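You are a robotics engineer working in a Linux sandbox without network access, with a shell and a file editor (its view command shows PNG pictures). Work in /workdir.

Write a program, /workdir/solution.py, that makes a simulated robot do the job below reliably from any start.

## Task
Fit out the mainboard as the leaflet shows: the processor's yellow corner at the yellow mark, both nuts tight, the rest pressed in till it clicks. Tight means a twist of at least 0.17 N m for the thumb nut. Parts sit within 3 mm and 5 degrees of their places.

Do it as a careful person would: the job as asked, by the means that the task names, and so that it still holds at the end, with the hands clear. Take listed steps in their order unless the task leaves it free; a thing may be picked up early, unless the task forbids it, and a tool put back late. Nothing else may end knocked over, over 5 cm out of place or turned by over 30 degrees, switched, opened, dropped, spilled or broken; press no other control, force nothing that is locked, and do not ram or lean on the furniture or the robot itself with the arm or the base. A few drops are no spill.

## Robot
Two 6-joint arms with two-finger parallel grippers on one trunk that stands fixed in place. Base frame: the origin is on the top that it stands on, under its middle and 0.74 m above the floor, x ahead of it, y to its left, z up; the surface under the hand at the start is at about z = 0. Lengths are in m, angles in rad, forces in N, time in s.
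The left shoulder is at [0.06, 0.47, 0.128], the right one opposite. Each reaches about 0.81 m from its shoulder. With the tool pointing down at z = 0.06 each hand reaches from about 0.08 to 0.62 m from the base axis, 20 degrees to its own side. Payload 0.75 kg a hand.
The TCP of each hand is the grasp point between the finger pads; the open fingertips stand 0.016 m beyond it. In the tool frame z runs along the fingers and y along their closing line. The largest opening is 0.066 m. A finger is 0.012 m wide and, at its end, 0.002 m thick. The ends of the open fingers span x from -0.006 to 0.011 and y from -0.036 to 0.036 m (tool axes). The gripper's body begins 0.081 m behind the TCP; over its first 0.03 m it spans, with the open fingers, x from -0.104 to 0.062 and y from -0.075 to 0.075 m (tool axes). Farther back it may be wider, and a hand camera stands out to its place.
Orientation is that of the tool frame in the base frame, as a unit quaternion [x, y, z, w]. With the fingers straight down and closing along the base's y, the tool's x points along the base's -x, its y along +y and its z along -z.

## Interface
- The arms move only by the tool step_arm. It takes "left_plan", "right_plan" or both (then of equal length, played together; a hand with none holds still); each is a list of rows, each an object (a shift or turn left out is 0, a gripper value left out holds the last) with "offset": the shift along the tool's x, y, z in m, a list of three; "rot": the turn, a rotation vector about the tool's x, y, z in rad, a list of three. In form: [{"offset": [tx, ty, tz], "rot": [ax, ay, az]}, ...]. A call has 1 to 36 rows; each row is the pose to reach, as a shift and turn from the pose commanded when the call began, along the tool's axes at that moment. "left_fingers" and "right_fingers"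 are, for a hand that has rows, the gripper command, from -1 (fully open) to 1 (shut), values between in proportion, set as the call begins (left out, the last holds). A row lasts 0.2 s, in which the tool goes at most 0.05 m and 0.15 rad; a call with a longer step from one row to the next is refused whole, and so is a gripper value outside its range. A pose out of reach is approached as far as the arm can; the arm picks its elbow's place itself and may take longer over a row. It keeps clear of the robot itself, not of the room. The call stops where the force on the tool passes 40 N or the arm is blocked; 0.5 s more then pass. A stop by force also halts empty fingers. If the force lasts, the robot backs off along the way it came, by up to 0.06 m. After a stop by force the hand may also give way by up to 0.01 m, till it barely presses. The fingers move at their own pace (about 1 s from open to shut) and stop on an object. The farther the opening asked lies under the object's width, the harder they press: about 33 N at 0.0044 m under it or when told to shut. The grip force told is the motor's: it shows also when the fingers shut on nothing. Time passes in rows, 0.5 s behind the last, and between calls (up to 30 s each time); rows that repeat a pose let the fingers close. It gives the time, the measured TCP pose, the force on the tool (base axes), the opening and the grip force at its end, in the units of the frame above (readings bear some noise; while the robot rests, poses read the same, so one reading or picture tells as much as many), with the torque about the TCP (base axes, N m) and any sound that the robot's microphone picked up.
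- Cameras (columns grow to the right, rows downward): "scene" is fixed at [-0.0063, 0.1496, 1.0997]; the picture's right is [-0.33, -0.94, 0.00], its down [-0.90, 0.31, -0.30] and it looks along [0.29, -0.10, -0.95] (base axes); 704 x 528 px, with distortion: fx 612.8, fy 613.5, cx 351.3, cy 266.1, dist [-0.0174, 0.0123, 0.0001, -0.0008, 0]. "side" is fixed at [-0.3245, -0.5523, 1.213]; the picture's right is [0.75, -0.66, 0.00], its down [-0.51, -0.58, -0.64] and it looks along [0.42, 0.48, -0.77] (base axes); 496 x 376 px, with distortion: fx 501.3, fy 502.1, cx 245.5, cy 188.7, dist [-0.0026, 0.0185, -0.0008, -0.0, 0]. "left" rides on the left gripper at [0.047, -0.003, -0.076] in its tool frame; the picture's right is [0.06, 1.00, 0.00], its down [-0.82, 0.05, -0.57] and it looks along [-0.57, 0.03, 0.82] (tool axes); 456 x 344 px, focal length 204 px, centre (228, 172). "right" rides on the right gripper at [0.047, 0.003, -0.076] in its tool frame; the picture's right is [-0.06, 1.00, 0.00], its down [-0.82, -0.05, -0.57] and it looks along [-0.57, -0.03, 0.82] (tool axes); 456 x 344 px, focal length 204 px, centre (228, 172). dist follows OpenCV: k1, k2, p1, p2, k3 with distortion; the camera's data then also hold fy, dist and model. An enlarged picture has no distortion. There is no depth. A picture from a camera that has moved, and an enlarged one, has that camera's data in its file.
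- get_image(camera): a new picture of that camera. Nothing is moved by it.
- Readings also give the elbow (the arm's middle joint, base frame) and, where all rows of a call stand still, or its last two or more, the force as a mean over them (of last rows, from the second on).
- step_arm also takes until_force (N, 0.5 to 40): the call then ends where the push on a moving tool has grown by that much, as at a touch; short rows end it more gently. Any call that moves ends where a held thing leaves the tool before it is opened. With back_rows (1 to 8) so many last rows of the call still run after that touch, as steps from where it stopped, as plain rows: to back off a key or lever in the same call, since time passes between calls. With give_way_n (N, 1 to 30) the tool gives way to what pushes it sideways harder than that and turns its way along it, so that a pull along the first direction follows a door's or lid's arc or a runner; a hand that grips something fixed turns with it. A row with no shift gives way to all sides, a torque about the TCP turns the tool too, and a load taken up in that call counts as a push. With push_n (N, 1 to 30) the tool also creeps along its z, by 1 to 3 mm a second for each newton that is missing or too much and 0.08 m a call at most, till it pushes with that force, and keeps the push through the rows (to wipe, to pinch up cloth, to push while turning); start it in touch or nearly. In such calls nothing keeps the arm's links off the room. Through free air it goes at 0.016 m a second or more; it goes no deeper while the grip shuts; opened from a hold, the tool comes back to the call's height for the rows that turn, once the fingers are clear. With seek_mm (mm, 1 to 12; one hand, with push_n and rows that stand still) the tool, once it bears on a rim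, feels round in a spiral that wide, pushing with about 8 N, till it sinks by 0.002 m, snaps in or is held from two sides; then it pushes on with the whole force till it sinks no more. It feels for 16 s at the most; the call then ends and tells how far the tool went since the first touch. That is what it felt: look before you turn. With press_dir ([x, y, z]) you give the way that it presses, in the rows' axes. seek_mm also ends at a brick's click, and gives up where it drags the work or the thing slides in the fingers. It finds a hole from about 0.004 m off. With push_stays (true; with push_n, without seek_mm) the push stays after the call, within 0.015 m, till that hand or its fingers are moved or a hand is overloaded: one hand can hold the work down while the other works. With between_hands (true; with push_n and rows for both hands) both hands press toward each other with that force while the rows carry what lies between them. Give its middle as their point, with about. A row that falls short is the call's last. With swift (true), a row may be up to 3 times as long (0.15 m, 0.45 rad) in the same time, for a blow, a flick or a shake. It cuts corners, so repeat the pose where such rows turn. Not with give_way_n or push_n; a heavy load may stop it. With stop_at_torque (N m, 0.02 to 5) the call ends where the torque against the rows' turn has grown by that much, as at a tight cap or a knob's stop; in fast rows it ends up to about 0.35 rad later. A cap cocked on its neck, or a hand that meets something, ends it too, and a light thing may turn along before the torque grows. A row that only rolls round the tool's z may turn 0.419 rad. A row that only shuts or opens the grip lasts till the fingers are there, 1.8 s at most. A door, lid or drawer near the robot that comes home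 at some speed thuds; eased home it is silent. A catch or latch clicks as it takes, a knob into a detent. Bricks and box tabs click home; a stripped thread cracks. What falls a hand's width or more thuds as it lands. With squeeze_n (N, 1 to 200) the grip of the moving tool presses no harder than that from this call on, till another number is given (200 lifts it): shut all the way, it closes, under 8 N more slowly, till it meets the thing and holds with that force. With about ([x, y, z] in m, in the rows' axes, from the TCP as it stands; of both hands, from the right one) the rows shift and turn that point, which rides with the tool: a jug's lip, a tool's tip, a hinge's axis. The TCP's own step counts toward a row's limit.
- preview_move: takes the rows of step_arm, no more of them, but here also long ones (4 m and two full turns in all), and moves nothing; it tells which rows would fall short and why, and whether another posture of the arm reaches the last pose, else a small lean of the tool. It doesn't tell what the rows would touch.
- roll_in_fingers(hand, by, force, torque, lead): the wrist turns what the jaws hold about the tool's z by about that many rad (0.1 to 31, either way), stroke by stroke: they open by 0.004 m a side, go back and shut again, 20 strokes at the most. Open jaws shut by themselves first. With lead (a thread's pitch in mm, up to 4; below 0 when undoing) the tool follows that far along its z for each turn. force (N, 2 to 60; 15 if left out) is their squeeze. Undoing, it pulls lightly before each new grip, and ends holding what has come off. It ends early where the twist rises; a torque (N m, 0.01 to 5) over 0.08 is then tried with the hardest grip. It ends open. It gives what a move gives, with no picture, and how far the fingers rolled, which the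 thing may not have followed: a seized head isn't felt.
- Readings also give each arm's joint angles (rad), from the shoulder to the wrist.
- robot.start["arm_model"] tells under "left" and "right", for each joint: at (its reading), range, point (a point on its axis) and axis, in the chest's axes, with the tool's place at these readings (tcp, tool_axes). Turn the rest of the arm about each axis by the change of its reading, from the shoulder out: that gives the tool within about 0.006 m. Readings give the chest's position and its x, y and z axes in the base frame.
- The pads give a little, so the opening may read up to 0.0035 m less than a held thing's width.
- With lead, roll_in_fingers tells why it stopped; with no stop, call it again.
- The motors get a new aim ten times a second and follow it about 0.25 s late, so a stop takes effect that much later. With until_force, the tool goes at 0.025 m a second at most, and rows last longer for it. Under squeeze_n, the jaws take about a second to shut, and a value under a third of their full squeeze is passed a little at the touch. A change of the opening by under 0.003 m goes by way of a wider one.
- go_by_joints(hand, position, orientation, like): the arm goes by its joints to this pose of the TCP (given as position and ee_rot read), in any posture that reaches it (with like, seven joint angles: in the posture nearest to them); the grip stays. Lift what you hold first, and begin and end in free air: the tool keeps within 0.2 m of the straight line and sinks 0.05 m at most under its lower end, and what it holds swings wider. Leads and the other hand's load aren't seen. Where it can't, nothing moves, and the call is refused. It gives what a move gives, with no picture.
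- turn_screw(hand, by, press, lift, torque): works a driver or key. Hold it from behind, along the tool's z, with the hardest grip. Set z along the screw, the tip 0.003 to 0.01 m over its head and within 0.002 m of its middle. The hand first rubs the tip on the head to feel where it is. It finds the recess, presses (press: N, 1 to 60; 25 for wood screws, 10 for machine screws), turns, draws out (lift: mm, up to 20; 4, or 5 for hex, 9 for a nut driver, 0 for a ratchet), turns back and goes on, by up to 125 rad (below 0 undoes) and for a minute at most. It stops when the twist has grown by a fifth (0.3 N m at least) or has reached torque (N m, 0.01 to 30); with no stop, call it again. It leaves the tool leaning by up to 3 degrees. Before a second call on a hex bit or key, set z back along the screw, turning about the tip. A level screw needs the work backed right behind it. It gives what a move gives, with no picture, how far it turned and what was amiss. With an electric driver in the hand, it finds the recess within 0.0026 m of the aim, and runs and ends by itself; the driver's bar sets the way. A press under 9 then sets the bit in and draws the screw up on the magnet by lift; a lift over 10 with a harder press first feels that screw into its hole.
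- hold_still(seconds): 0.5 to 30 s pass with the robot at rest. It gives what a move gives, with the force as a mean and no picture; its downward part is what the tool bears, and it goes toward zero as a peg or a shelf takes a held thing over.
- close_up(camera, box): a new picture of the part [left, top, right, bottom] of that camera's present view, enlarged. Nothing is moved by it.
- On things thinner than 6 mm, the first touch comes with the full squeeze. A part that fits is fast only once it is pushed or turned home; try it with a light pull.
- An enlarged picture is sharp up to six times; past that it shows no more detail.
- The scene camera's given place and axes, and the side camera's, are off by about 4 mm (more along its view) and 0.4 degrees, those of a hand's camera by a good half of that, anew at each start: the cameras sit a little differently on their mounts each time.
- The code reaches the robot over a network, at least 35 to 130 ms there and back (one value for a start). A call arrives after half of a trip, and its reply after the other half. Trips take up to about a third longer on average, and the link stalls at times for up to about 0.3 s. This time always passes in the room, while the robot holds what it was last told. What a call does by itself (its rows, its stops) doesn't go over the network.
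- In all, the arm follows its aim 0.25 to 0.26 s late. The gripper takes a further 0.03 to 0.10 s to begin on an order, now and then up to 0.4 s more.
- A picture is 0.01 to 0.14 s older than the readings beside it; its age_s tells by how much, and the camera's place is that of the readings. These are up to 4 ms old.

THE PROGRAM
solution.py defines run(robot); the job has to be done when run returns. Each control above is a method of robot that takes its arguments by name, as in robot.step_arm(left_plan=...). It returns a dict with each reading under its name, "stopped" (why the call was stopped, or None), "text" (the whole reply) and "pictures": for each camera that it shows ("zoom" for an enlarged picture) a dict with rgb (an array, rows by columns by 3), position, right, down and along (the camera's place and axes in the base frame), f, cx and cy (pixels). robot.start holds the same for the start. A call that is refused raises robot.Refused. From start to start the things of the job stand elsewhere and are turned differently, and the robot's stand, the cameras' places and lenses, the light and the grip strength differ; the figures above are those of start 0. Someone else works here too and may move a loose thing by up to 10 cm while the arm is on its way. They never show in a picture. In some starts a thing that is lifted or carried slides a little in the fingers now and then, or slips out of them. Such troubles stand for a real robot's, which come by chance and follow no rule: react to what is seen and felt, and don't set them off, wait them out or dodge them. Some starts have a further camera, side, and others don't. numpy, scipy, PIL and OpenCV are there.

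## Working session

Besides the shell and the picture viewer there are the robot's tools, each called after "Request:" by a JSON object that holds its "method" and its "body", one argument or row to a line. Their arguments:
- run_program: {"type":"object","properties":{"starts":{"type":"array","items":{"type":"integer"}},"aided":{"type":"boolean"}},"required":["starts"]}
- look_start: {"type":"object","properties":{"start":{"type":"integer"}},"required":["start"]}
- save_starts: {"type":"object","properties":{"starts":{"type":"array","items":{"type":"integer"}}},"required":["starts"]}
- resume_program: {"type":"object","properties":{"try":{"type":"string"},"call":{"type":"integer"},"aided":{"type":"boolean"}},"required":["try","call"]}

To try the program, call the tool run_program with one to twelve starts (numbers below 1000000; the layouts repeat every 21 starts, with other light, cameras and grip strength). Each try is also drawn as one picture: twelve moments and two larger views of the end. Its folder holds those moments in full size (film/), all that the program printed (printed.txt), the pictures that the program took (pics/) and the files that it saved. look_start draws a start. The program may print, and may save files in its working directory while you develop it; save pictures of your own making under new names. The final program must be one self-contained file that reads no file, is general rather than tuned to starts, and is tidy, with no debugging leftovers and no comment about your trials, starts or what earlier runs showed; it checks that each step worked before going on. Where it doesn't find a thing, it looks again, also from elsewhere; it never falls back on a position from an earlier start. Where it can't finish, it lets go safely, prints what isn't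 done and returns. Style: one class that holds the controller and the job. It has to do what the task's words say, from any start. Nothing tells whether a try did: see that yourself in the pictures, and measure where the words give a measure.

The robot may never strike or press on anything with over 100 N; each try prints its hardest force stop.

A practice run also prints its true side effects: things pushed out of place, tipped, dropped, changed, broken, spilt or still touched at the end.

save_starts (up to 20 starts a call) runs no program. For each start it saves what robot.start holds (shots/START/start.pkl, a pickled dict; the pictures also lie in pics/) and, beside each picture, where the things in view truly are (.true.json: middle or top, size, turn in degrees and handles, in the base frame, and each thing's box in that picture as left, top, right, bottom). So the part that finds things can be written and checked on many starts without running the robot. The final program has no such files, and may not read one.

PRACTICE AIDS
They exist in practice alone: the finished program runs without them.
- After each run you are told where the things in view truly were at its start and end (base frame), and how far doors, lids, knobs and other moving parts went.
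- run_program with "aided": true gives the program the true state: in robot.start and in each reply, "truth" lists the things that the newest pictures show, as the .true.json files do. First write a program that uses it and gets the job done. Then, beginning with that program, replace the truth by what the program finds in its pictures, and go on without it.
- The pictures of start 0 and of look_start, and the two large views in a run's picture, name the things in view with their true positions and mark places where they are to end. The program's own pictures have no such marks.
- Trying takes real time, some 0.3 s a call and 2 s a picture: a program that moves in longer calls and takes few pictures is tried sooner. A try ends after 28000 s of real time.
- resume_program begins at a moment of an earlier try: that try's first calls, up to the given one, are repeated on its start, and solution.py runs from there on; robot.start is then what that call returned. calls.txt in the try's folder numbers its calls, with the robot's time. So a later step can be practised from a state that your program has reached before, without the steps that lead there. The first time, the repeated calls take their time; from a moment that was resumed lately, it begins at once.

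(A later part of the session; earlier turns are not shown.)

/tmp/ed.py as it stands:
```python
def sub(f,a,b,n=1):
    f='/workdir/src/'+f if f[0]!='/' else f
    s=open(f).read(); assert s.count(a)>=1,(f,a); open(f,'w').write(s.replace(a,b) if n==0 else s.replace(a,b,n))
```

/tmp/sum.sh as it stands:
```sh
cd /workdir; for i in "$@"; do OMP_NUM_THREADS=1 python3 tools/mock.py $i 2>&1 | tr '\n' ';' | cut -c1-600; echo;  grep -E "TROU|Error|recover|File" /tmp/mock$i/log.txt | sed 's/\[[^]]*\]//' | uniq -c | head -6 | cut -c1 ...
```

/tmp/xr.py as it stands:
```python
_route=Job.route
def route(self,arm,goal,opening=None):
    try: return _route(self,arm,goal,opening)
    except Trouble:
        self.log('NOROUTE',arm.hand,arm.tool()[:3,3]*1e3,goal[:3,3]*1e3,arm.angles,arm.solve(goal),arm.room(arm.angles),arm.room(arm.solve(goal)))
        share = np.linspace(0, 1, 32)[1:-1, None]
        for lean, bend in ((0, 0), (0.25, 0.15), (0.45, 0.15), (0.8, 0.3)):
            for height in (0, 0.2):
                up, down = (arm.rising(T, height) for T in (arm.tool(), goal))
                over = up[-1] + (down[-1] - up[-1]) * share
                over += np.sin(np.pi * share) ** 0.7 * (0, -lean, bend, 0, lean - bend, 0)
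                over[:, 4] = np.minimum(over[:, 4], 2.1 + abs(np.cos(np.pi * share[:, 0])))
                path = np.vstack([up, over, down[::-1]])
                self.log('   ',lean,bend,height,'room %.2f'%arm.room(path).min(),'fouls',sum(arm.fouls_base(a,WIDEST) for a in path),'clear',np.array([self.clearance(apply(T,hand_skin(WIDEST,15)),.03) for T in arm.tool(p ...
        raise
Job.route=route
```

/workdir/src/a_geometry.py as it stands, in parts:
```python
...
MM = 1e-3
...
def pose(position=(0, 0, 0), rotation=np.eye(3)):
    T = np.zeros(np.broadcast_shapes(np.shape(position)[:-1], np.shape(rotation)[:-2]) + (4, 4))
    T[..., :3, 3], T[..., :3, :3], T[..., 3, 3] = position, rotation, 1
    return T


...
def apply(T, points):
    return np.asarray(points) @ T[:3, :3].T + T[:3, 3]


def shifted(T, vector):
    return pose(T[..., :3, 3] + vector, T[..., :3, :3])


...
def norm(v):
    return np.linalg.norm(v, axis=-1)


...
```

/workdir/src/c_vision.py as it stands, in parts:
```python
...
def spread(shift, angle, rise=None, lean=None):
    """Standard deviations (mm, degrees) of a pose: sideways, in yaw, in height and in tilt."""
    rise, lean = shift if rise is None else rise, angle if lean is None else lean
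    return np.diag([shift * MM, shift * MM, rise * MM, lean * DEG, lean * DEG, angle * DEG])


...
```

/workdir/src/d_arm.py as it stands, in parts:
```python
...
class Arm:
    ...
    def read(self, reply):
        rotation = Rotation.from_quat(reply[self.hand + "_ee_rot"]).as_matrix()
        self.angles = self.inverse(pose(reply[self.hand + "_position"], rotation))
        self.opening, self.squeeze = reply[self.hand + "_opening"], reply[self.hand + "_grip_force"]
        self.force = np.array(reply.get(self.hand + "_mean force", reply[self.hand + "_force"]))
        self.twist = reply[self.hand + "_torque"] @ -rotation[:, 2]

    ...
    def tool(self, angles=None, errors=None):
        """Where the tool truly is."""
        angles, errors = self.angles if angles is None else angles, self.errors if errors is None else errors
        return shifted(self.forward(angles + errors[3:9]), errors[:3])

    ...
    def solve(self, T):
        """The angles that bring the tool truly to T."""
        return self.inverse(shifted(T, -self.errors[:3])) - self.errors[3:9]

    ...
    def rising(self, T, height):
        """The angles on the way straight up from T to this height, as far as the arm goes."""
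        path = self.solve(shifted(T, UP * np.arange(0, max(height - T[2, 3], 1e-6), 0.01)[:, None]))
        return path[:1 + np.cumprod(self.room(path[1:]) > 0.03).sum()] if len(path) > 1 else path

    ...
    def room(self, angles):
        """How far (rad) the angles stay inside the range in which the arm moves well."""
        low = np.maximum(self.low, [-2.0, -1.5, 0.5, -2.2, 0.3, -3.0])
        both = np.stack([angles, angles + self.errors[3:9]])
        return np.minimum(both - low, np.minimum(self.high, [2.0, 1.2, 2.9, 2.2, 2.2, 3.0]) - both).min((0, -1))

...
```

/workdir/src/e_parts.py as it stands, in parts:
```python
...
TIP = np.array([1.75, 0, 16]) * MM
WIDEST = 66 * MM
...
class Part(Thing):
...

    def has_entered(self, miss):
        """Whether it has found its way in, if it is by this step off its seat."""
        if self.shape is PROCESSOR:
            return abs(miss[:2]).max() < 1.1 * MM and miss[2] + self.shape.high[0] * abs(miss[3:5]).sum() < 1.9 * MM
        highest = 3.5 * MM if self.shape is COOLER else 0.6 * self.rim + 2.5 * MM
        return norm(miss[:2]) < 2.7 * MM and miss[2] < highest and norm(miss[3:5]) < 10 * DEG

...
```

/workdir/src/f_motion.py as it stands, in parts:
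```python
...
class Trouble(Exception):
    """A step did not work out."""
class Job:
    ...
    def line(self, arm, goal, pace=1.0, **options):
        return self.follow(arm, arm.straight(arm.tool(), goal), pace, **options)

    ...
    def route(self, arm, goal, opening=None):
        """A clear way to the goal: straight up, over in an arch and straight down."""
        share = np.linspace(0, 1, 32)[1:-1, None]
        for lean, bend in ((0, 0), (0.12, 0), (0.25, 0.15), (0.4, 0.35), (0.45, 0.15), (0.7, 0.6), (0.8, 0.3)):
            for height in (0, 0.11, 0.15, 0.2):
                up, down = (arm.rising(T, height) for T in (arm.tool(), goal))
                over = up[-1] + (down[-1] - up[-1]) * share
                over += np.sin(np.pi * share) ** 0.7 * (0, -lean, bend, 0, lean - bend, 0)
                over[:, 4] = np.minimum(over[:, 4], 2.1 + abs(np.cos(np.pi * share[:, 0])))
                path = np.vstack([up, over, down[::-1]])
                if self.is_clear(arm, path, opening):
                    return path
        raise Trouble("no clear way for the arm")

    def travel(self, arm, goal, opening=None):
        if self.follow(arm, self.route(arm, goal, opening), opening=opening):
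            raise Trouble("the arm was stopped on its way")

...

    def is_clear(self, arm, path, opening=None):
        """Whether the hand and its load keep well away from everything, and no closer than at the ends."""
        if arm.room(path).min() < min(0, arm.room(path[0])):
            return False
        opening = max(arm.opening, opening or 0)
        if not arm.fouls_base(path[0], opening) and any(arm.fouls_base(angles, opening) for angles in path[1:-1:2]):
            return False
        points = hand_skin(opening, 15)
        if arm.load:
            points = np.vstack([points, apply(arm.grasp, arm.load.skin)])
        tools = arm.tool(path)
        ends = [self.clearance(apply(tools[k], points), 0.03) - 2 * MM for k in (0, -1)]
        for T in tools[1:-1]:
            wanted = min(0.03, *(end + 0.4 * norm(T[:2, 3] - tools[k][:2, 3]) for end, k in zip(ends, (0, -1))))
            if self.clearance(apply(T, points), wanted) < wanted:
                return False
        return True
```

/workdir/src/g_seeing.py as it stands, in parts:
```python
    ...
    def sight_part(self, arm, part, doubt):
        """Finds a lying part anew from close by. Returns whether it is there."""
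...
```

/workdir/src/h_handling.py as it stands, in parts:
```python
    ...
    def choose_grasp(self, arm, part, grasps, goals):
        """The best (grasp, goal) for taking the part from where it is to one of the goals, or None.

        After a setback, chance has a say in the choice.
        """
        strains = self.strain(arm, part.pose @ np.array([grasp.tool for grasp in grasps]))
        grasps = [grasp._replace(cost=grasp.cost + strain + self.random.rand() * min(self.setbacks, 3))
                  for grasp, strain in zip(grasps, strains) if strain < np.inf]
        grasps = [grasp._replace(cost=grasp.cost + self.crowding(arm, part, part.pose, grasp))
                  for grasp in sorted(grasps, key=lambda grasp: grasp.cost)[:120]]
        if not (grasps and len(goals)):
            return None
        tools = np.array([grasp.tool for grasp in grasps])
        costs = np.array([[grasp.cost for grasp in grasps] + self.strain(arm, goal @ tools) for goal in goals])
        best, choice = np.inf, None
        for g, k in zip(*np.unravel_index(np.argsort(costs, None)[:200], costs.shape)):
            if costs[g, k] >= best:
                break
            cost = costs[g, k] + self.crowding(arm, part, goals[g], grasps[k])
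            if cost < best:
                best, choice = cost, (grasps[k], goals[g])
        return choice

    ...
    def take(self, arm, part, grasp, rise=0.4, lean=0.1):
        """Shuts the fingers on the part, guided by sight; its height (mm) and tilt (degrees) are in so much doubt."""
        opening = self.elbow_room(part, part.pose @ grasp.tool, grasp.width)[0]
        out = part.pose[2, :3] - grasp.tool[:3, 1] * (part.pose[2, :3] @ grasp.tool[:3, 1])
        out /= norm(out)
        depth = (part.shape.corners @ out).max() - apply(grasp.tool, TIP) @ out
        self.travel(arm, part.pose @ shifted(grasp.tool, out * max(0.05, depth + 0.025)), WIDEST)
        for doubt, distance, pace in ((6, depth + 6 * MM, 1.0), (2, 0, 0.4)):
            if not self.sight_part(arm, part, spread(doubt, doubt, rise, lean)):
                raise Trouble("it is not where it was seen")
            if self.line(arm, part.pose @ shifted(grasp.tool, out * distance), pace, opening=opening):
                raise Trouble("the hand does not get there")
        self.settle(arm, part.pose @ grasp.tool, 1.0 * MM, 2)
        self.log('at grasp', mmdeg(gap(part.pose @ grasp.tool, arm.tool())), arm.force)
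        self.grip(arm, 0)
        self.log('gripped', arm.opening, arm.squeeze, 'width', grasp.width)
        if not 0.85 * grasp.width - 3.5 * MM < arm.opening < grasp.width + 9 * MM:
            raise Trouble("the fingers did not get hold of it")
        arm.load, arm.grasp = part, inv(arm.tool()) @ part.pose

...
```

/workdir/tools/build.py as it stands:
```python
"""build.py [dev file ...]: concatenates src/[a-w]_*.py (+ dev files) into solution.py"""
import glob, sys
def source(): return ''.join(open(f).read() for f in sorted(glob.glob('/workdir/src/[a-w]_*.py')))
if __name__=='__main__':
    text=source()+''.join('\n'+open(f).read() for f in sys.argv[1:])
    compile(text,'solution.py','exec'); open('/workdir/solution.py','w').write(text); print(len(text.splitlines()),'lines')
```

```bash
cd /workdir; cp -r src /tmp/src_ctx9a; python3 - <<'EOF'
exec(open('/tmp/ed.py').read())
sub('f_motion.py','''        for lean, bend in ((0, 0), (0.12, 0), (0.25, 0.15), (0.4, 0.35), (0.45, 0.15), (0.7, 0.6), (0.8, 0.3)):
            for height in (0, 0.11, 0.15, 0.2):
                up, down = (arm.rising(T, height) for T in (arm.tool(), goal))
                over = up[-1] + (down[-1] - up[-1]) * share
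                over += np.sin(np.pi * share) ** 0.7 * (0, -lean, bend, 0, lean - bend, 0)
                over[:, 4] = np.minimum(over[:, 4], 2.1 + abs(np.cos(np.pi * share[:, 0])))
                path = np.vstack([up, over, down[::-1]])
                if self.is_clear(arm, path, opening):
                    return path
''','''        arches = (0, 0), (0.12, 0), (0.25, 0.15), (0.4, 0.35), (0.45, 0.15), (0.7, 0.6), (0.8, 0.3), (0, -0.25)
        for margin, (lean, bend), height in itertools.product((0.03, 0.012), arches, (0, 0.11, 0.15, 0.2)):
            up, down = (arm.rising(T, height) for T in (arm.tool(), goal))
            over = up[-1] + (down[-1] - up[-1]) * share
            over += np.sin(np.pi * share) ** 0.7 * (0, -lean, bend, 0, lean - bend, 0)
            over[:, 4] = np.minimum(over[:, 4], 2.1 + abs(np.cos(np.pi * share[:, 0])))
            path = np.vstack([up, over, down[::-1]])
            if self.is_clear(arm, path, opening, margin):
                return path
''')
sub('f_motion.py','''    def is_clear(self, arm, path, opening=None):
        """Whether the hand and its load keep well away from everything, and no closer than at the ends."""''','''    def is_clear(self, arm, path, opening, margin):
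        """Whether the hand and its load keep the margin from everything, or at least come no closer than at the ends."""''')
sub('f_motion.py',"points), 0.03) - 2 * MM for k","points), margin) - 2 * MM for k")
sub('f_motion.py',"wanted = min(0.03, *(end","wanted = min(margin, *(end")
sub('e_parts.py','''    def has_entered(self''','''    def stand_off(self, grasp, distance):
        """The tool's pose on its way down to a grasp, with the fingertips still this far over the part's top."""
        out = self.pose[2, :3] - grasp.tool[:3, 1] * (self.pose[2, :3] @ grasp.tool[:3, 1])
        out /= norm(out) + 1e-9
        return self.pose @ shifted(grasp.tool, out * ((self.shape.corners - apply(grasp.tool, TIP)) @ out + distance).max())

    def has_entered(self''')
sub('h_handling.py','''        out = part.pose[2, :3] - grasp.tool[:3, 1] * (part.pose[2, :3] @ grasp.tool[:3, 1])
        out /= norm(out)
        depth = (part.shape.corners @ out).max() - apply(grasp.tool, TIP) @ out
        self.travel(arm, part.pose @ shifted(grasp.tool, out * max(0.05, depth + 0.025)), WIDEST)
        for doubt, distance, pace in ((6, depth + 6 * MM, 1.0), (2, 0, 0.4)):
            if not self.sight_part(arm, part, spread(doubt, doubt, rise, lean)):
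                raise Trouble("it is not where it was seen")
            if self.line(arm, part.pose @ shifted(grasp.tool, out * distance), pace, opening=opening):
                raise Trouble("the hand does not get there")
''','''        self.travel(arm, part.stand_off(grasp, 0.035), WIDEST)
        for doubt, pace in ((6, 1.0), (2, 0.4)):
            if not self.sight_part(arm, part, spread(doubt, doubt, rise, lean)):
                raise Trouble("it is not where it was seen")
            goal = part.stand_off(grasp, 6 * MM) if pace == 1 else part.pose @ grasp.tool
            if self.line(arm, goal, pace, opening=opening):
                raise Trouble("the hand does not get there")
''')
sub('h_handling.py','''                  for grasp in sorted(grasps, key=lambda grasp: grasp.cost)[:120]]
''','''                  for grasp in sorted(grasps, key=lambda grasp: grasp.cost)[:120]
                  if arm.room(arm.solve(part.stand_off(grasp, 0.035))) > 0.02]
''')
EOF
python3 tools/build.py src/x_dev.py /tmp/xr.py; (bash /tmp/sum.sh 8 0 9 10 15 19 7 4 12 16 > /tmp/s1 &  bash /tmp/sum.sh 14 1 2 3 5 6 11 13 17 18 > /tmp/s2; wait); cat /tmp/s1 /tmp/s2 | grep -v '^$'
```

```text
1844 lines
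The mainboard is fitted out.;mock 8 sim 680 s, cpu 13 s;
      1  TROUBLE it does not go in
The mainboard is fitted out.;mock 0 sim 598 s, cpu 13 s;
The mainboard is fitted out.;mock 9 sim 613 s, cpu 12 s;
The mainboard is fitted out.;mock 10 sim 609 s, cpu 12 s;
The mainboard is fitted out.;mock 15 sim 737 s, cpu 17 s;
      1  TROUBLE it does not go in
The mainboard is fitted out.;mock 19 sim 668 s, cpu 14 s;
      1  TROUBLE it does not go in
The mainboard is fitted out.;mock 7 sim 609 s, cpu 12 s;
The mainboard is fitted out.;mock 4 sim 662 s, cpu 12 s;
      1  TROUBLE it does not go in
The mainboard is fitted out.;mock 12 sim 733 s, cpu 13 s;
      1  TROUBLE it does not go in
The mainboard is fitted out.;mock 16 sim 554 s, cpu 13 s;
The mainboard is fitted out.;mock 14 sim 630 s, cpu 14 s;
The mainboard is fitted out.;mock 1 sim 588 s, cpu 14 s;
The mainboard is fitted out.;mock 2 sim 586 s, cpu 18 s;
The mainboard is fitted out.;mock 3 sim 611 s, cpu 16 s;
The mainboard is fitted out.;mock 5 sim 612 s, cpu 14 s;
The mainboard is fitted out.;mock 6 sim 587 s, cpu 11 s;
The mainboard is fitted out.;mock 11 sim 696 s, cpu 12 s;
      1  TROUBLE it does not go in
The mainboard is fitted out.;mock 13 sim 687 s, cpu 13 s;
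      1  TROUBLE it does not go in
The mainboard is fitted out.;mock 17 sim 571 s, cpu 12 s;
The mainboard is fitted out.;mock 18 sim 580 s, cpu 12 s;
```

```bash
cd /workdir; python3 tools/build.py src/x_dev.py
```

```text
1827 lines
```

Request:
{"method": "run_program", "body": {
  "starts": [0,4,2,27],
  "aided": true
}}

```text
start 0: the program ran to its end; ended at 1402 s after 811 calls; force stops 2, the hardest at 50 N; side effects: none; picture: runs/037_start0/film.png
truly, at the start (base frame, m): mainboard test rig middle [0.294, 0.184, 0.026], turned -88.0 degrees; processor middle [0.292, 0.332, 0.017], turned -93.0 degrees; processor cooler middle [0.211, 0.444, 0.021], turned -27.0 degrees; thumb nut middle [0.429, 0.348, 0.008], turned 150.0 degrees; thumb nut middle [0.441, 0.222, 0.008], turned -19.0 degrees; cooler fan middle [0.077, 0.227, 0.008], turned -102.0 degrees; memory module middle [0.375, -0.025, 0.028], turned -98.0 degrees; memory module middle [0.369, -0.064, 0.028], turned -98.0 degrees; network card middle [0.11, -0.067, 0.006], turned -9.0 degrees; sound card middle [0.336, 0.05, 0.01], turned -10.0 degrees; chip heat sink middle [0.381, 0.411, 0.008], turned -124.0 degrees; boot stick middle [0.364, -0.1, 0.029], turned -98.0 degrees; beeper middle [0.209, 0.362, 0.007], turned 166.0 degrees; arcade stick case middle [0.28, -0.44, 0.026], turned -90.0 degrees; leaflet middle [0.579, -0.44, 0.133], turned -90.0 degrees; shaft sleeve middle [0.345, -0.25, 0.016], turned -90.0 degrees
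truly, at the end (base frame, m): mainboard test rig middle [0.294, 0.184, 0.026], turned -88.0 degrees; processor middle [0.315, 0.207, 0.026], turned -88.0 degrees; processor cooler middle [0.314, 0.205, 0.05], turned -88.0 degrees; thumb nut middle [0.272, 0.205, 0.042], turned 158.0 degrees; thumb nut middle [0.358, 0.208, 0.042], turned 8.0 degrees; cooler fan middle [0.314, 0.205, 0.073], turned -88.0 degrees; memory module middle [0.314, 0.109, 0.04], turned -88.0 degrees; memory module middle [0.314, 0.139, 0.039], turned -88.0 degrees; network card middle [0.245, 0.219, 0.049], turned -88.0 degrees; sound card middle [0.346, 0.059, 0.011], turned -4.0 degrees; chip heat sink middle [0.226, 0.145, 0.029], turned 92.0 degrees; boot stick middle [0.228, 0.109, 0.046], turned -88.0 degrees; beeper middle [0.264, 0.162, 0.029], turned 136.0 degrees; address label middle [0.153, 0.645, 0.075], turned -90.0 degrees; label feeder middle [0.196, 0.645, 0.038], turned -90.0 degrees; arcade stick case middle [0.28, -0.44, 0.026], turned -90.0 degrees
Not done: the sound card (the fingers did not get hold of it).

start 4: the program ran to its end; ended at 1398 s after 879 calls; force stops 0; side effects: none; picture: runs/037_start4/film.png
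truly, at the start (base frame, m): mainboard test rig middle [0.269, 0.185, 0.026], turned -89.0 degrees; processor middle [0.285, 0.343, 0.017], turned -80.0 degrees; processor cooler middle [0.297, 0.481, 0.021], turned -97.0 degrees; thumb nut middle [0.473, 0.323, 0.008], turned -121.0 degrees; thumb nut middle [0.434, 0.432, 0.008], turned 133.0 degrees; cooler fan middle [0.525, 0.468, 0.008], turned 151.0 degrees; memory module middle [0.388, 0.02, 0.028], turned -96.0 degrees; memory module middle [0.384, -0.02, 0.028], turned -96.0 degrees; network card middle [0.296, 0.0, 0.038], turned -96.0 degrees; sound card middle [0.393, -0.106, 0.006], turned -180.0 degrees; chip heat sink middle [0.419, 0.348, 0.008], turned 28.0 degrees; boot stick middle [0.38, -0.055, 0.029], turned -96.0 degrees; beeper middle [0.072, 0.245, 0.007], turned 167.0 degrees; card holder middle [0.355, -0.007, 0.008], turned -96.0 degrees; ball top middle [0.334, -0.145, 0.016], turned -96.0 degrees; small orange button middle [0.395, -0.185, 0.015], turned -90.0 degrees
truly, at the end (base frame, m): mainboard test rig middle [0.269, 0.185, 0.026], turned -89.0 degrees; processor middle [0.291, 0.208, 0.026], turned -88.0 degrees; processor cooler middle [0.289, 0.206, 0.05], turned -89.0 degrees; thumb nut middle [0.334, 0.209, 0.042], turned -142.0 degrees; thumb nut middle [0.248, 0.206, 0.042], turned 98.0 degrees; cooler fan middle [0.289, 0.206, 0.073], turned -178.0 degrees; memory module middle [0.289, 0.11, 0.039], turned -89.0 degrees; memory module middle [0.289, 0.14, 0.039], turned -89.0 degrees; network card middle [0.22, 0.22, 0.049], turned -89.0 degrees; sound card middle [0.192, 0.219, 0.049], turned -89.0 degrees; chip heat sink middle [0.414, 0.386, 0.008], turned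 0.0 degrees; boot stick middle [0.203, 0.111, 0.046], turned -90.0 degrees; beeper middle [0.24, 0.163, 0.029], turned -162.0 degrees; address label middle [0.203, 0.645, 0.075], turned -90.0 degrees; label feeder middle [0.246, 0.645, 0.038], turned -90.0 degrees; switch box middle [0.045, 0.63, 0.009], turned -90.0 degrees
truly, parts that move: blue mailer right inner wall turns from 90 (shut) to 0 (open) degrees: -0 at the start, -0 to -0 on the way, -0 at the end
Not done: the heat sink (it is no longer in the fingers).

start 2: the program ran to its end; ended at 1737 s after 1093 calls; force stops 0; side effects: none; picture: runs/037_start2/film.png
truly, at the start (base frame, m): mainboard test rig middle [0.366, 0.165, 0.026], turned -87.0 degrees; processor middle [0.219, 0.239, 0.017], turned -92.0 degrees; processor cooler middle [0.573, 0.448, 0.021], turned 55.0 degrees; thumb nut middle [0.393, 0.373, 0.008], turned 54.0 degrees; thumb nut middle [0.36, 0.465, 0.008], turned -25.0 degrees; cooler fan middle [0.129, 0.242, 0.008], turned -78.0 degrees; memory module middle [0.392, -0.045, 0.028], turned -92.0 degrees; memory module middle [0.391, -0.085, 0.028], turned -92.0 degrees; network card middle [0.188, 0.104, 0.006], turned 86.0 degrees; sound card middle [0.167, -0.033, 0.006], turned 89.0 degrees; chip heat sink middle [0.278, 0.37, 0.008], turned 92.0 degrees; boot stick middle [0.39, -0.121, 0.029], turned -92.0 degrees; beeper middle [0.448, 0.397, 0.007], turned 153.0 degrees; card holder middle [0.361, -0.074, 0.008], turned -92.0 degrees; ball top middle [0.33, -0.175, 0.016], turned -90.0 degrees; processor rest middle [0.219, 0.239, 0.007], turned -92.0 degrees
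truly, at the end (base frame, m): mainboard test rig middle [0.366, 0.165, 0.026], turned -87.0 degrees; processor middle [0.387, 0.188, 0.026], turned -86.0 degrees; processor cooler middle [0.386, 0.187, 0.05], turned -87.0 degrees; thumb nut middle [0.43, 0.19, 0.042], turned 63.0 degrees; thumb nut middle [0.344, 0.185, 0.042], turned -40.0 degrees; cooler fan middle [0.386, 0.187, 0.073], turned -87.0 degrees; memory module middle [0.387, 0.121, 0.039], turned -87.0 degrees; memory module middle [0.411, 0.398, 0.004], turned 111.0 degrees; network card middle [0.316, 0.198, 0.049], turned -87.0 degrees; sound card middle [0.288, 0.196, 0.049], turned -87.0 degrees; chip heat sink middle [0.3, 0.123, 0.029], turned 93.0 degrees; boot stick middle [0.303, 0.088, 0.046], turned -86.0 degrees; beeper middle [0.338, 0.142, 0.029], turned 107.0 degrees; address label middle [0.203, 0.645, 0.075], turned -90.0 degrees; label feeder middle [0.246, 0.645, 0.038], turned -90.0 degrees; switch box middle [0.045, 0.63, 0.009], turned -90.0 degrees
Not done: the second memory module (neither hand can take it).

start 27: the program ran to its end; ended at 1339 s after 824 calls; force stops 0; side effects: none; picture: runs/037_start27/film.png
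truly, at the start (base frame, m): mainboard test rig middle [0.161, 0.158, 0.026], turned 81.0 degrees; processor middle [0.242, 0.372, 0.017], turned -90.0 degrees; processor cooler middle [0.355, 0.305, 0.021], turned -103.0 degrees; thumb nut middle [0.362, 0.228, 0.008], turned 175.0 degrees; thumb nut middle [0.33, 0.377, 0.008], turned -15.0 degrees; cooler fan middle [0.368, 0.457, 0.008], turned 5.0 degrees; memory module middle [0.378, -0.035, 0.028], turned -90.0 degrees; memory module middle [0.377, -0.075, 0.028], turned -90.0 degrees; network card middle [0.175, -0.075, 0.006], turned 110.0 degrees; sound card middle [0.373, 0.134, 0.006], turned 79.0 degrees; chip heat sink middle [0.262, 0.314, 0.008], turned 105.0 degrees; boot stick middle [0.377, -0.111, 0.029], turned -90.0 degrees; beeper middle [0.196, 0.385, 0.007], turned -46.0 degrees; card holder middle [0.347, -0.065, 0.008], turned -90.0 degrees; ball top middle [0.33, -0.175, 0.016], turned -90.0 degrees; address label middle [0.203, 0.645, 0.075], turned -90.0 degrees
truly, at the end (base frame, m): mainboard test rig middle [0.161, 0.158, 0.026], turned 81.0 degrees; processor middle [0.136, 0.14, 0.026], turned 81.0 degrees; processor cooler middle [0.137, 0.14, 0.05], turned -97.0 degrees; thumb nut middle [0.093, 0.146, 0.042], turned 155.0 degrees; thumb nut middle [0.178, 0.133, 0.042], turned -44.0 degrees; cooler fan middle [0.137, 0.14, 0.073], turned -97.0 degrees; memory module middle [0.154, 0.235, 0.039], turned 81.0 degrees; memory module middle [0.15, 0.206, 0.039], turned 81.0 degrees; network card middle [0.203, 0.115, 0.049], turned 81.0 degrees; sound card middle [0.23, 0.11, 0.049], turned 81.0 degrees; chip heat sink middle [0.346, 0.163, 0.008], turned -135.0 degrees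; boot stick middle [0.239, 0.22, 0.045], turned 82.0 degrees; beeper middle [0.193, 0.175, 0.029], turned -85.0 degrees; address label middle [0.203, 0.645, 0.075], turned -90.0 degrees; label feeder middle [0.246, 0.645, 0.038], turned -90.0 degrees; switch box middle [0.045, 0.63, 0.009], turned -90.0 degrees
truly, parts that move: blue mailer right inner wall turns from 90 (shut) to 0 (open) degrees: -0 at the start, -0 to -0 on the way, -0 at the end
Not done: the heat sink (it is no longer in the fingers).
```

```bash
cd /workdir; for i in 0 4 2 27; do echo "--- $i"; grep -E "=====|TROUBLE|RETRY|recover|REVIEW|END|MOVED|force stop|Trace" runs/037_start$i/log.txt | cut -c1-70 | tr '\n' ';' | sed 's/=====//g' ; echo; done
```

```text
--- 0
[31 61.8]  processor 0;[81 146.9]  cooler 0;[111 187.1]  first nut 0;[214 350.6]  second nut 0;[328 533.6]  beeper 0;[368 586.6]  fan 0;[404 638.8]  first memory module 0;[469 736.7]  second memory module 0;[484 766.3] BOARD MOVED [-2.45 -0.04 -0.29  0.19 -0.19 -0.05];[490 771.3] BOARD MOVED [ 2.27  0.41  0.08  0.38 -0.21 -0.03];[523 819.2]  network card 0;[594 949.0]  sound card 0;[605 975.8] TROUBLE the fingers did not get hold of it;[607 979.2]  sound card 1;[624 1025.1] TROUBLE it is no longer in the fingers;[634 1049.0]  sound card 2;[661 1112.5] TROUBLE the fingers did not get hold of it;[663 1115.7]  sound card 3;[676 1153.8] TROUBLE the fingers did not get hold of it;[678 1157.0]  sound card 4;[693 1197.4] TROUBLE it is no longer in the fingers;[703 1221.7]  sound card 5;[730 1283.1] TROUBLE the fingers did not get hold of it;[732 1286.3]  heat sink 0;[761 1338.6]  boot stick 0;[795 1387.5] REVIEW;[811 1401.8] END real 1581 cpu 104;
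--- 4
[73 138.6]  processor 0;[103 184.7]  cooler 0;[134 227.8]  first nut 0;[161 265.4] RETRY;[267 429.0]  second nut 0;[382 613.4]  beeper 0;[411 650.3]  fan 0;[441 695.1]  first memory module 0;[494 774.0]  second memory module 0;[544 849.6]  sound card 0;[594 947.1] RETRY;[612 969.8] RETRY;[634 996.9]  network card 0;[685 1075.1]  heat sink 0;[703 1101.8] TROUBLE it is no longer in the fingers;[709 1116.5]  heat sink 1;[729 1146.6] TROUBLE it is no longer in the fingers;[735 1161.6]  heat sink 2;[753 1189.8] TROUBLE it is no longer in the fingers;[759 1204.3]  heat sink 3;[777 1233.7] TROUBLE it is no longer in the fingers;[783 1248.5]  heat sink 4;[801 1275.7] TROUBLE it is no longer in the fingers;[807 1290.1]  heat sink 5;[825 1316.9] TROUBLE it is no longer in the fingers;[831 1331.7]  boot stick 0;[866 1384.2] REVIEW;[879 1397.7] END real 1600 cpu 98;
--- 2
[27 63.9]  processor 0;[79 147.3]  cooler 0;[113 199.8]  first nut 0;[237 396.2]  second nut 0;[357 589.6]  beeper 0;[385 628.9]  fan 0;[417 671.5]  first memory module 0;[467 747.6]  second memory module 0;[482 775.5] TROUBLE the board is not where it was seen;[489 792.5]  second memory module 1;[503 820.3] TROUBLE neither hand can take it;[503 820.3]  second memory module 2;[505 824.2] TROUBLE neither hand can take it;[505 824.2]  second memory module 3;[507 828.6] TROUBLE neither hand can take it;[507 828.6]  second memory module 4;[509 832.8] TROUBLE neither hand can take it;[509 832.8]  second memory module 5;[511 838.4] TROUBLE neither hand can take it;[511 838.4]  sound card 0;[567 938.9] RETRY;[598 972.0] RETRY;[629 1005.1] RETRY;[660 1037.9] RETRY;[691 1071.6] RETRY;[722 1105.3] RETRY;[753 1138.5] RETRY;[754 1139.9] TROUBLE it does not go in;[760 1151.0]  sound card 1;[839 1293.8]  network card 0;[861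 1343.1] TROUBLE the fingers did not get hold of it;[872 1377.6]  network card 1;[884 1408.2] TROUBLE it has slipped out of the fingers;[884 1408.2]  network card 2;[953 1538.3]  heat sink 0;[974 1575.4] TROUBLE it is no longer in the fingers;[981 1592.9]  heat sink 1;[1026 1651.0]  boot stick 0;[1077 1720.3] REVIEW;[1093 1736.5] END real 2048 cpu 113;
--- 27
[43 99.4]  processor 0;[91 188.0]  cooler 0;[119 226.6]  first nut 0;[223 394.8]  second nut 0;[333 570.3]  beeper 0;[363 608.0]  fan 0;[400 658.7]  first memory module 0;[445 724.9]  second memory module 0;[493 797.6]  network card 0;[552 904.6]  sound card 0;[620 1016.5]  heat sink 0;[638 1043.8] TROUBLE it is no longer in the fingers;[644 1056.5]  heat sink 1;[662 1083.2] TROUBLE it is no longer in the fingers;[668 1095.9]  heat sink 2;[686 1124.6] TROUBLE it is no longer in the fingers;[692 1137.4]  heat sink 3;[712 1165.0] TROUBLE it is no longer in the fingers;[718 1177.7]  heat sink 4;[736 1204.6] TROUBLE it is no longer in the fingers;[742 1219.5]  heat sink 5;[760 1243.3] TROUBLE it is no longer in the fingers;[766 1256.0]  boot stick 0;[800 1313.7] REVIEW;[819 1327.3]  cooler 0;[824 1338.7] END real 1531 cpu 116;
```

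```bash
cd /workdir; cat tools/nv.py | head -30; cat tools/lg.sh; awk '/heat sink 0/,/heat sink 2/' runs/037_start4/log.txt | cut -c1-170 | head -40;  awk '/heat sink 0/,/heat sink 1/' runs/037_start27/log.txt | cut -c1-170 | head -20; awk '/heat sink 0/,/boot/' runs/037_start0/log.txt | cut -c1-170 | head -30
```

```text
"""nv.py run note[:view] ... : overlays of fits -> /tmp/a.png   (env C=cols W=width RAW=1)"""
exec(open('/workdir/tools/lib.py').read())
import os
LEAF=LEAFLET
def load(run): return pickle.load(open(f'/workdir/runs/{run}/log.pkl','rb'))
def mkview(v):
    w=View.__new__(View); w.blinds=[]; w.rgb=(v[0] if v[0].ndim==3 else cv2.imdecode(v[0],1)).astype(np.float32); w.size=np.array(w.rgb.shape[1::-1]); w.f,w.centre,w.pose=v[1:4]; return w
def shape_of(what):
    for p in kit():
        if what.endswith(p.name): return p.shape
    return {'board':BOARD,'holder':HOLDER}.get(what.split()[-1])
def others_of(n): return [(globals()[k[0]] if isinstance(k[0],str) else Shape(k[0]),T) for k,T in n['others'] if not isinstance(k[0],str) or globals().get(k[0]) is not None]
if __name__=='__main__':
    ims=[];lab=[]; N=None
    for a in sys.argv[1:]:
        if '_start' in a: N=load(a)['notes']; continue
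        i,_,j=a.partition(':'); n=N[int(i)]; v=mkview(n['views'][int(j or -1)])
        ims.append(draw(v,[] if os.environ.get('RAW') else [(shape_of(n['what']),n['pose'])],others_of(n))); lab.append('%s %s %.2f'%(i,n['what'],n['score']))
    save(ims,int(os.environ.get('C',3)),w=int(os.environ.get('W',456)),labels=lab)
# lg.sh run pattern [cut] : compact log
grep -E "$2" /workdir/runs/$1/log.txt | grep -v "None | stops so far" | sed 's/^\[\([0-9]*\) [0-9.]*\]/\1/; s/ count [0-9]* sd.*//; s/\([0-9]\.[0-9]\)[0-9]*/\1/g; s/  */ /g; s/\[ /[/g; s/ \]/]/g; s/reply step_arm//; s/the commanded pose is now the measured one//g; s/stops so far.*//' | sed "s,stopped in row,stop,; s,(left hand),,"| cut -c1-${3:-120}
[12 9.9] identify False processor 0.09 (array([280., 347.,  17.]), array([ 0., -0.,  1.])) cooler 0.06 (array([292., 498.,  20.]), array([-0., -0.,  1.])) first nut 0.40 
[12 9.9] identify False processor 0.09 (array([280., 347.,  17.]), array([ 0., -0.,  1.])) cooler 0.06 (array([292., 498.,  20.]), array([-0., -0.,  1.]))
[23 40.5] spot 39 0.60 0.66 [266.39 187.94] -88.33438639131374
[23 40.5] spot 6 0.40 0.39 [361.85  -6.1 ] 84.4253446240046
[23 40.5] identify False processor 0.09 (array([280., 347.,  17.]), array([ 0., -0.,  1.])) cooler 0.06 (array([301., 497.,  20.]), array([-0., -0.,  1.]))
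[23 40.5] identify False processor 0.09 (array([280., 347.,  17.]), array([ 0., -0.,  1.])) cooler 0.06 (array([301., 497.,  20.]), array([-0., -0.,  1.]))
[26 56.5] fit 0 board score 0.71 count 2422
[30 67.4] fit 1 board score 0.65 count 2335
[33 72.5] fit 2 board score 0.73 count 2061
[36 76.2] fit 3 board score 0.66 count 2168
[39 79.2] fit 4 board score 0.66 count 2187
[42 85.8] fit 5 board score 0.68 count 2123
[42 85.8] errors left [  -5.77    1.96    0.37    9.18    3.39    0.27   -7.23   -7.79 -113.09    2.05   -2.49   -3.27    1.     -2.45   -1.52]
[53 90.1] identify False processor 0.31 (array([281., 346.,  17.]), array([-0., -0.,  1.])) cooler 0.27 (array([293., 485.,  20.]), array([ 0., -0.,  1.]))
[57 108.7] fit 6 board score 0.73 count 1946
[61 118.1] fit 7 board score 0.72 count 2047
[64 122.3] fit 8 board score 0.74 count 2379
[67 126.9] fit 9 board score 0.68 count 2083
[70 130.0] fit 10 board score 0.70 count 2142
[73 138.6] fit 11 board score 0.74 count 2137
[73 138.6] errors right [  1.66   9.69   0.78   8.48   2.98  22.18 -59.3   18.75  45.8    2.1   -1.43  -1.34   9.     6.06   1.06]
[73 138.6] ===== processor 0
[76 149.5] fit 12 inspect processor score 0.69 count 152
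[76 149.5]   merits [0.54 0.49 0.37 0.32 0.36 0.32 0.36 0.32] [ 0.28  0.41  0.04 -0.   -0.01  0.21]
[78 156.1] fit 13 processor score 0.78 count 393
[80 158.2] fit 14 processor score 0.58 count 398
[83 161.7] at grasp [ 0.48 -0.03 -0.68  0.01 -0.01  0.1 ] [-0.2 -0.4 -3.2]
[84 163.7] gripped 0.0298 33.2 width 0.03
[88 168.6] fit 15 held processor score 0.47 count 261
[88 168.6]   firm 0.47 loose 0.49 wild 0.50 [-0.41  0.67 -0.9  -0.13  0.19 -0.26]
[88 168.6] fit 16 board score 0.72 count 1511
[94 174.2] fit 17 held processor score 0.42 count 292
[94 174.2]   firm 0.36 loose 0.42 wild 0.41 [ 0.55  0.35 -0.88  0.36  1.1   0.64]
[94 174.2] fit 18 board score 0.75 count 1147
[97 178.7] touch [-0.05 -0.47  2.46  0.19 -0.4  -0.05] [ 0.1 -0.3  7.4]
[103 184.7] fit 19 board score 0.69 count 1475
[103 184.7] fit 20 seated processor score 0.53 count 394
[103 184.7] SEATED processor 0.53 [-0.03 -0.31  0.23  1.07  1.1   0.04]
[103 184.7] ===== cooler 0
[105 189.5] fit 21 inspect cooler score 0.64 count 107
[12 9.6] identify False processor 0.29 (array([247., 363.,  17.]), array([-0., -0.,  1.])) cooler 0.00 False first nut 0.00 False second nut 0.00 False beeper 0.55 (array
[12 9.6] identify False cooler 0.00 False first nut 0.00 False second nut 0.00 False first memory module 0.00 False second memory module 0.00 False sound card 0.00 False 
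[23 44.4] spot 39 0.25 0.16 [248.14 137.78] 84.8065221776277
[23 44.4] spot 6 0.37 0.71 [355.51 -82.87] -90.19657476522555
[23 44.4] identify False cooler 0.32 (array([363., 293.,  20.]), array([-0., -0.,  1.])) first nut 0.64 (array([369., 216.,   8.]), array([-0.,  0.,  1.])) second nut 0.6
[27 74.7] fit 0 board score 0.74 count 2195
[31 84.1] fit 1 board score 0.67 count 2072
[34 88.8] fit 2 board score 0.67 count 1882
[37 92.4] fit 3 board score 0.72 count 2141
[40 95.3] fit 4 board score 0.72 count 1980
[43 99.4] fit 5 board score 0.73 count 2177
[43 99.4] errors right [ 13.32 -13.07  -0.63  -3.17  -3.89   7.61  15.71  26.72 -12.9   -1.04   1.23   4.28   3.3   -2.47  -0.45]
[43 99.4] ===== processor 0
[48 116.9] fit 6 board score 0.70 count 2355
[52 128.9] fit 7 board score 0.75 count 1932
[55 133.8] fit 8 board score 0.73 count 2246
[58 139.1] fit 9 board score 0.73 count 2077
[61 145.4] fit 10 board score 0.73 count 2132
[64 148.2] fit 11 board score 0.69 count 2099
[64 148.2] errors left [  1.55 -14.73   0.54  -6.02   3.85   2.96  29.99 -19.38 -21.14   6.3    0.1   -2.55   2.52   1.65  -0.44]
[12 7.1] identify False processor 0.40 (array([295., 335.,  17.]), array([-0., -0.,  1.])) cooler 0.28 (array([215., 447.,  20.]), array([ 0., -0.,  1.])) first nut 0.86 
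[732 1286.3] ===== heat sink 0
[736 1299.6] fit 135 inspect heat sink score 0.65 count 137
[736 1299.6]   merits [0.59 0.52 0.42 0.38] [ 0.66 -1.32  0.02 -0.    0.    0.44]
[738 1306.1] fit 136 heat sink score 0.75 count 484
[740 1308.2] fit 137 heat sink score 0.73 count 503
[743 1311.7] at grasp [-0.11 -1.16 -0.13 -0.13 -0.05  0.04] [ 1.4  0.1 -0.6]
[744 1313.7] gripped 0.0268 33.2 width 0.027899999999999998
[748 1323.1] fit 138 held heat sink score 0.49 count 367
[748 1323.1]   firm 0.48 loose 0.49 wild 0.49 [-0.61  1.44 -0.39  0.29 -2.77  0.04]
[748 1323.1] fit 139 board score 0.59 count 1228
[751 1325.7] fit 140 held heat sink score 0.43 count 374
[751 1325.7]   firm 0.43 loose 0.43 wild 0.43 [-0.02 -0.04 -0.01  0.07 -0.01 -0.05]
[751 1325.7] fit 141 board score 0.34 count 934
[753 1329.1] touch [ 0.42 -0.1   1.53  0.15 -0.02  0.13] [-1.2 -0.2  8.5]
[754 1331.2]   reply step_arm None | heard: snap
[754 1331.2]   bear 5 [-0.28 -0.2  -0.58  0.02 -0.02  0.12] [-1.9  1.5  4.9]
[761 1338.6] fit 142 board score 0.62 count 1099
[761 1338.6] fit 143 seated heat sink score 0.29 count 452
[761 1338.6] SEATED heat sink 0.29 [ 0.01 -0.57  0.31 -2.51 -0.07 -0.07]
[761 1338.6] ===== boot stick 0
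[806 1391.9] SEATED heat sink 0.29 [ 0.14 -0.06  0.38  0.    0.22 -0.12]
[807 1391.9] fit 163 seated boot stick score 0.70 count 80
```

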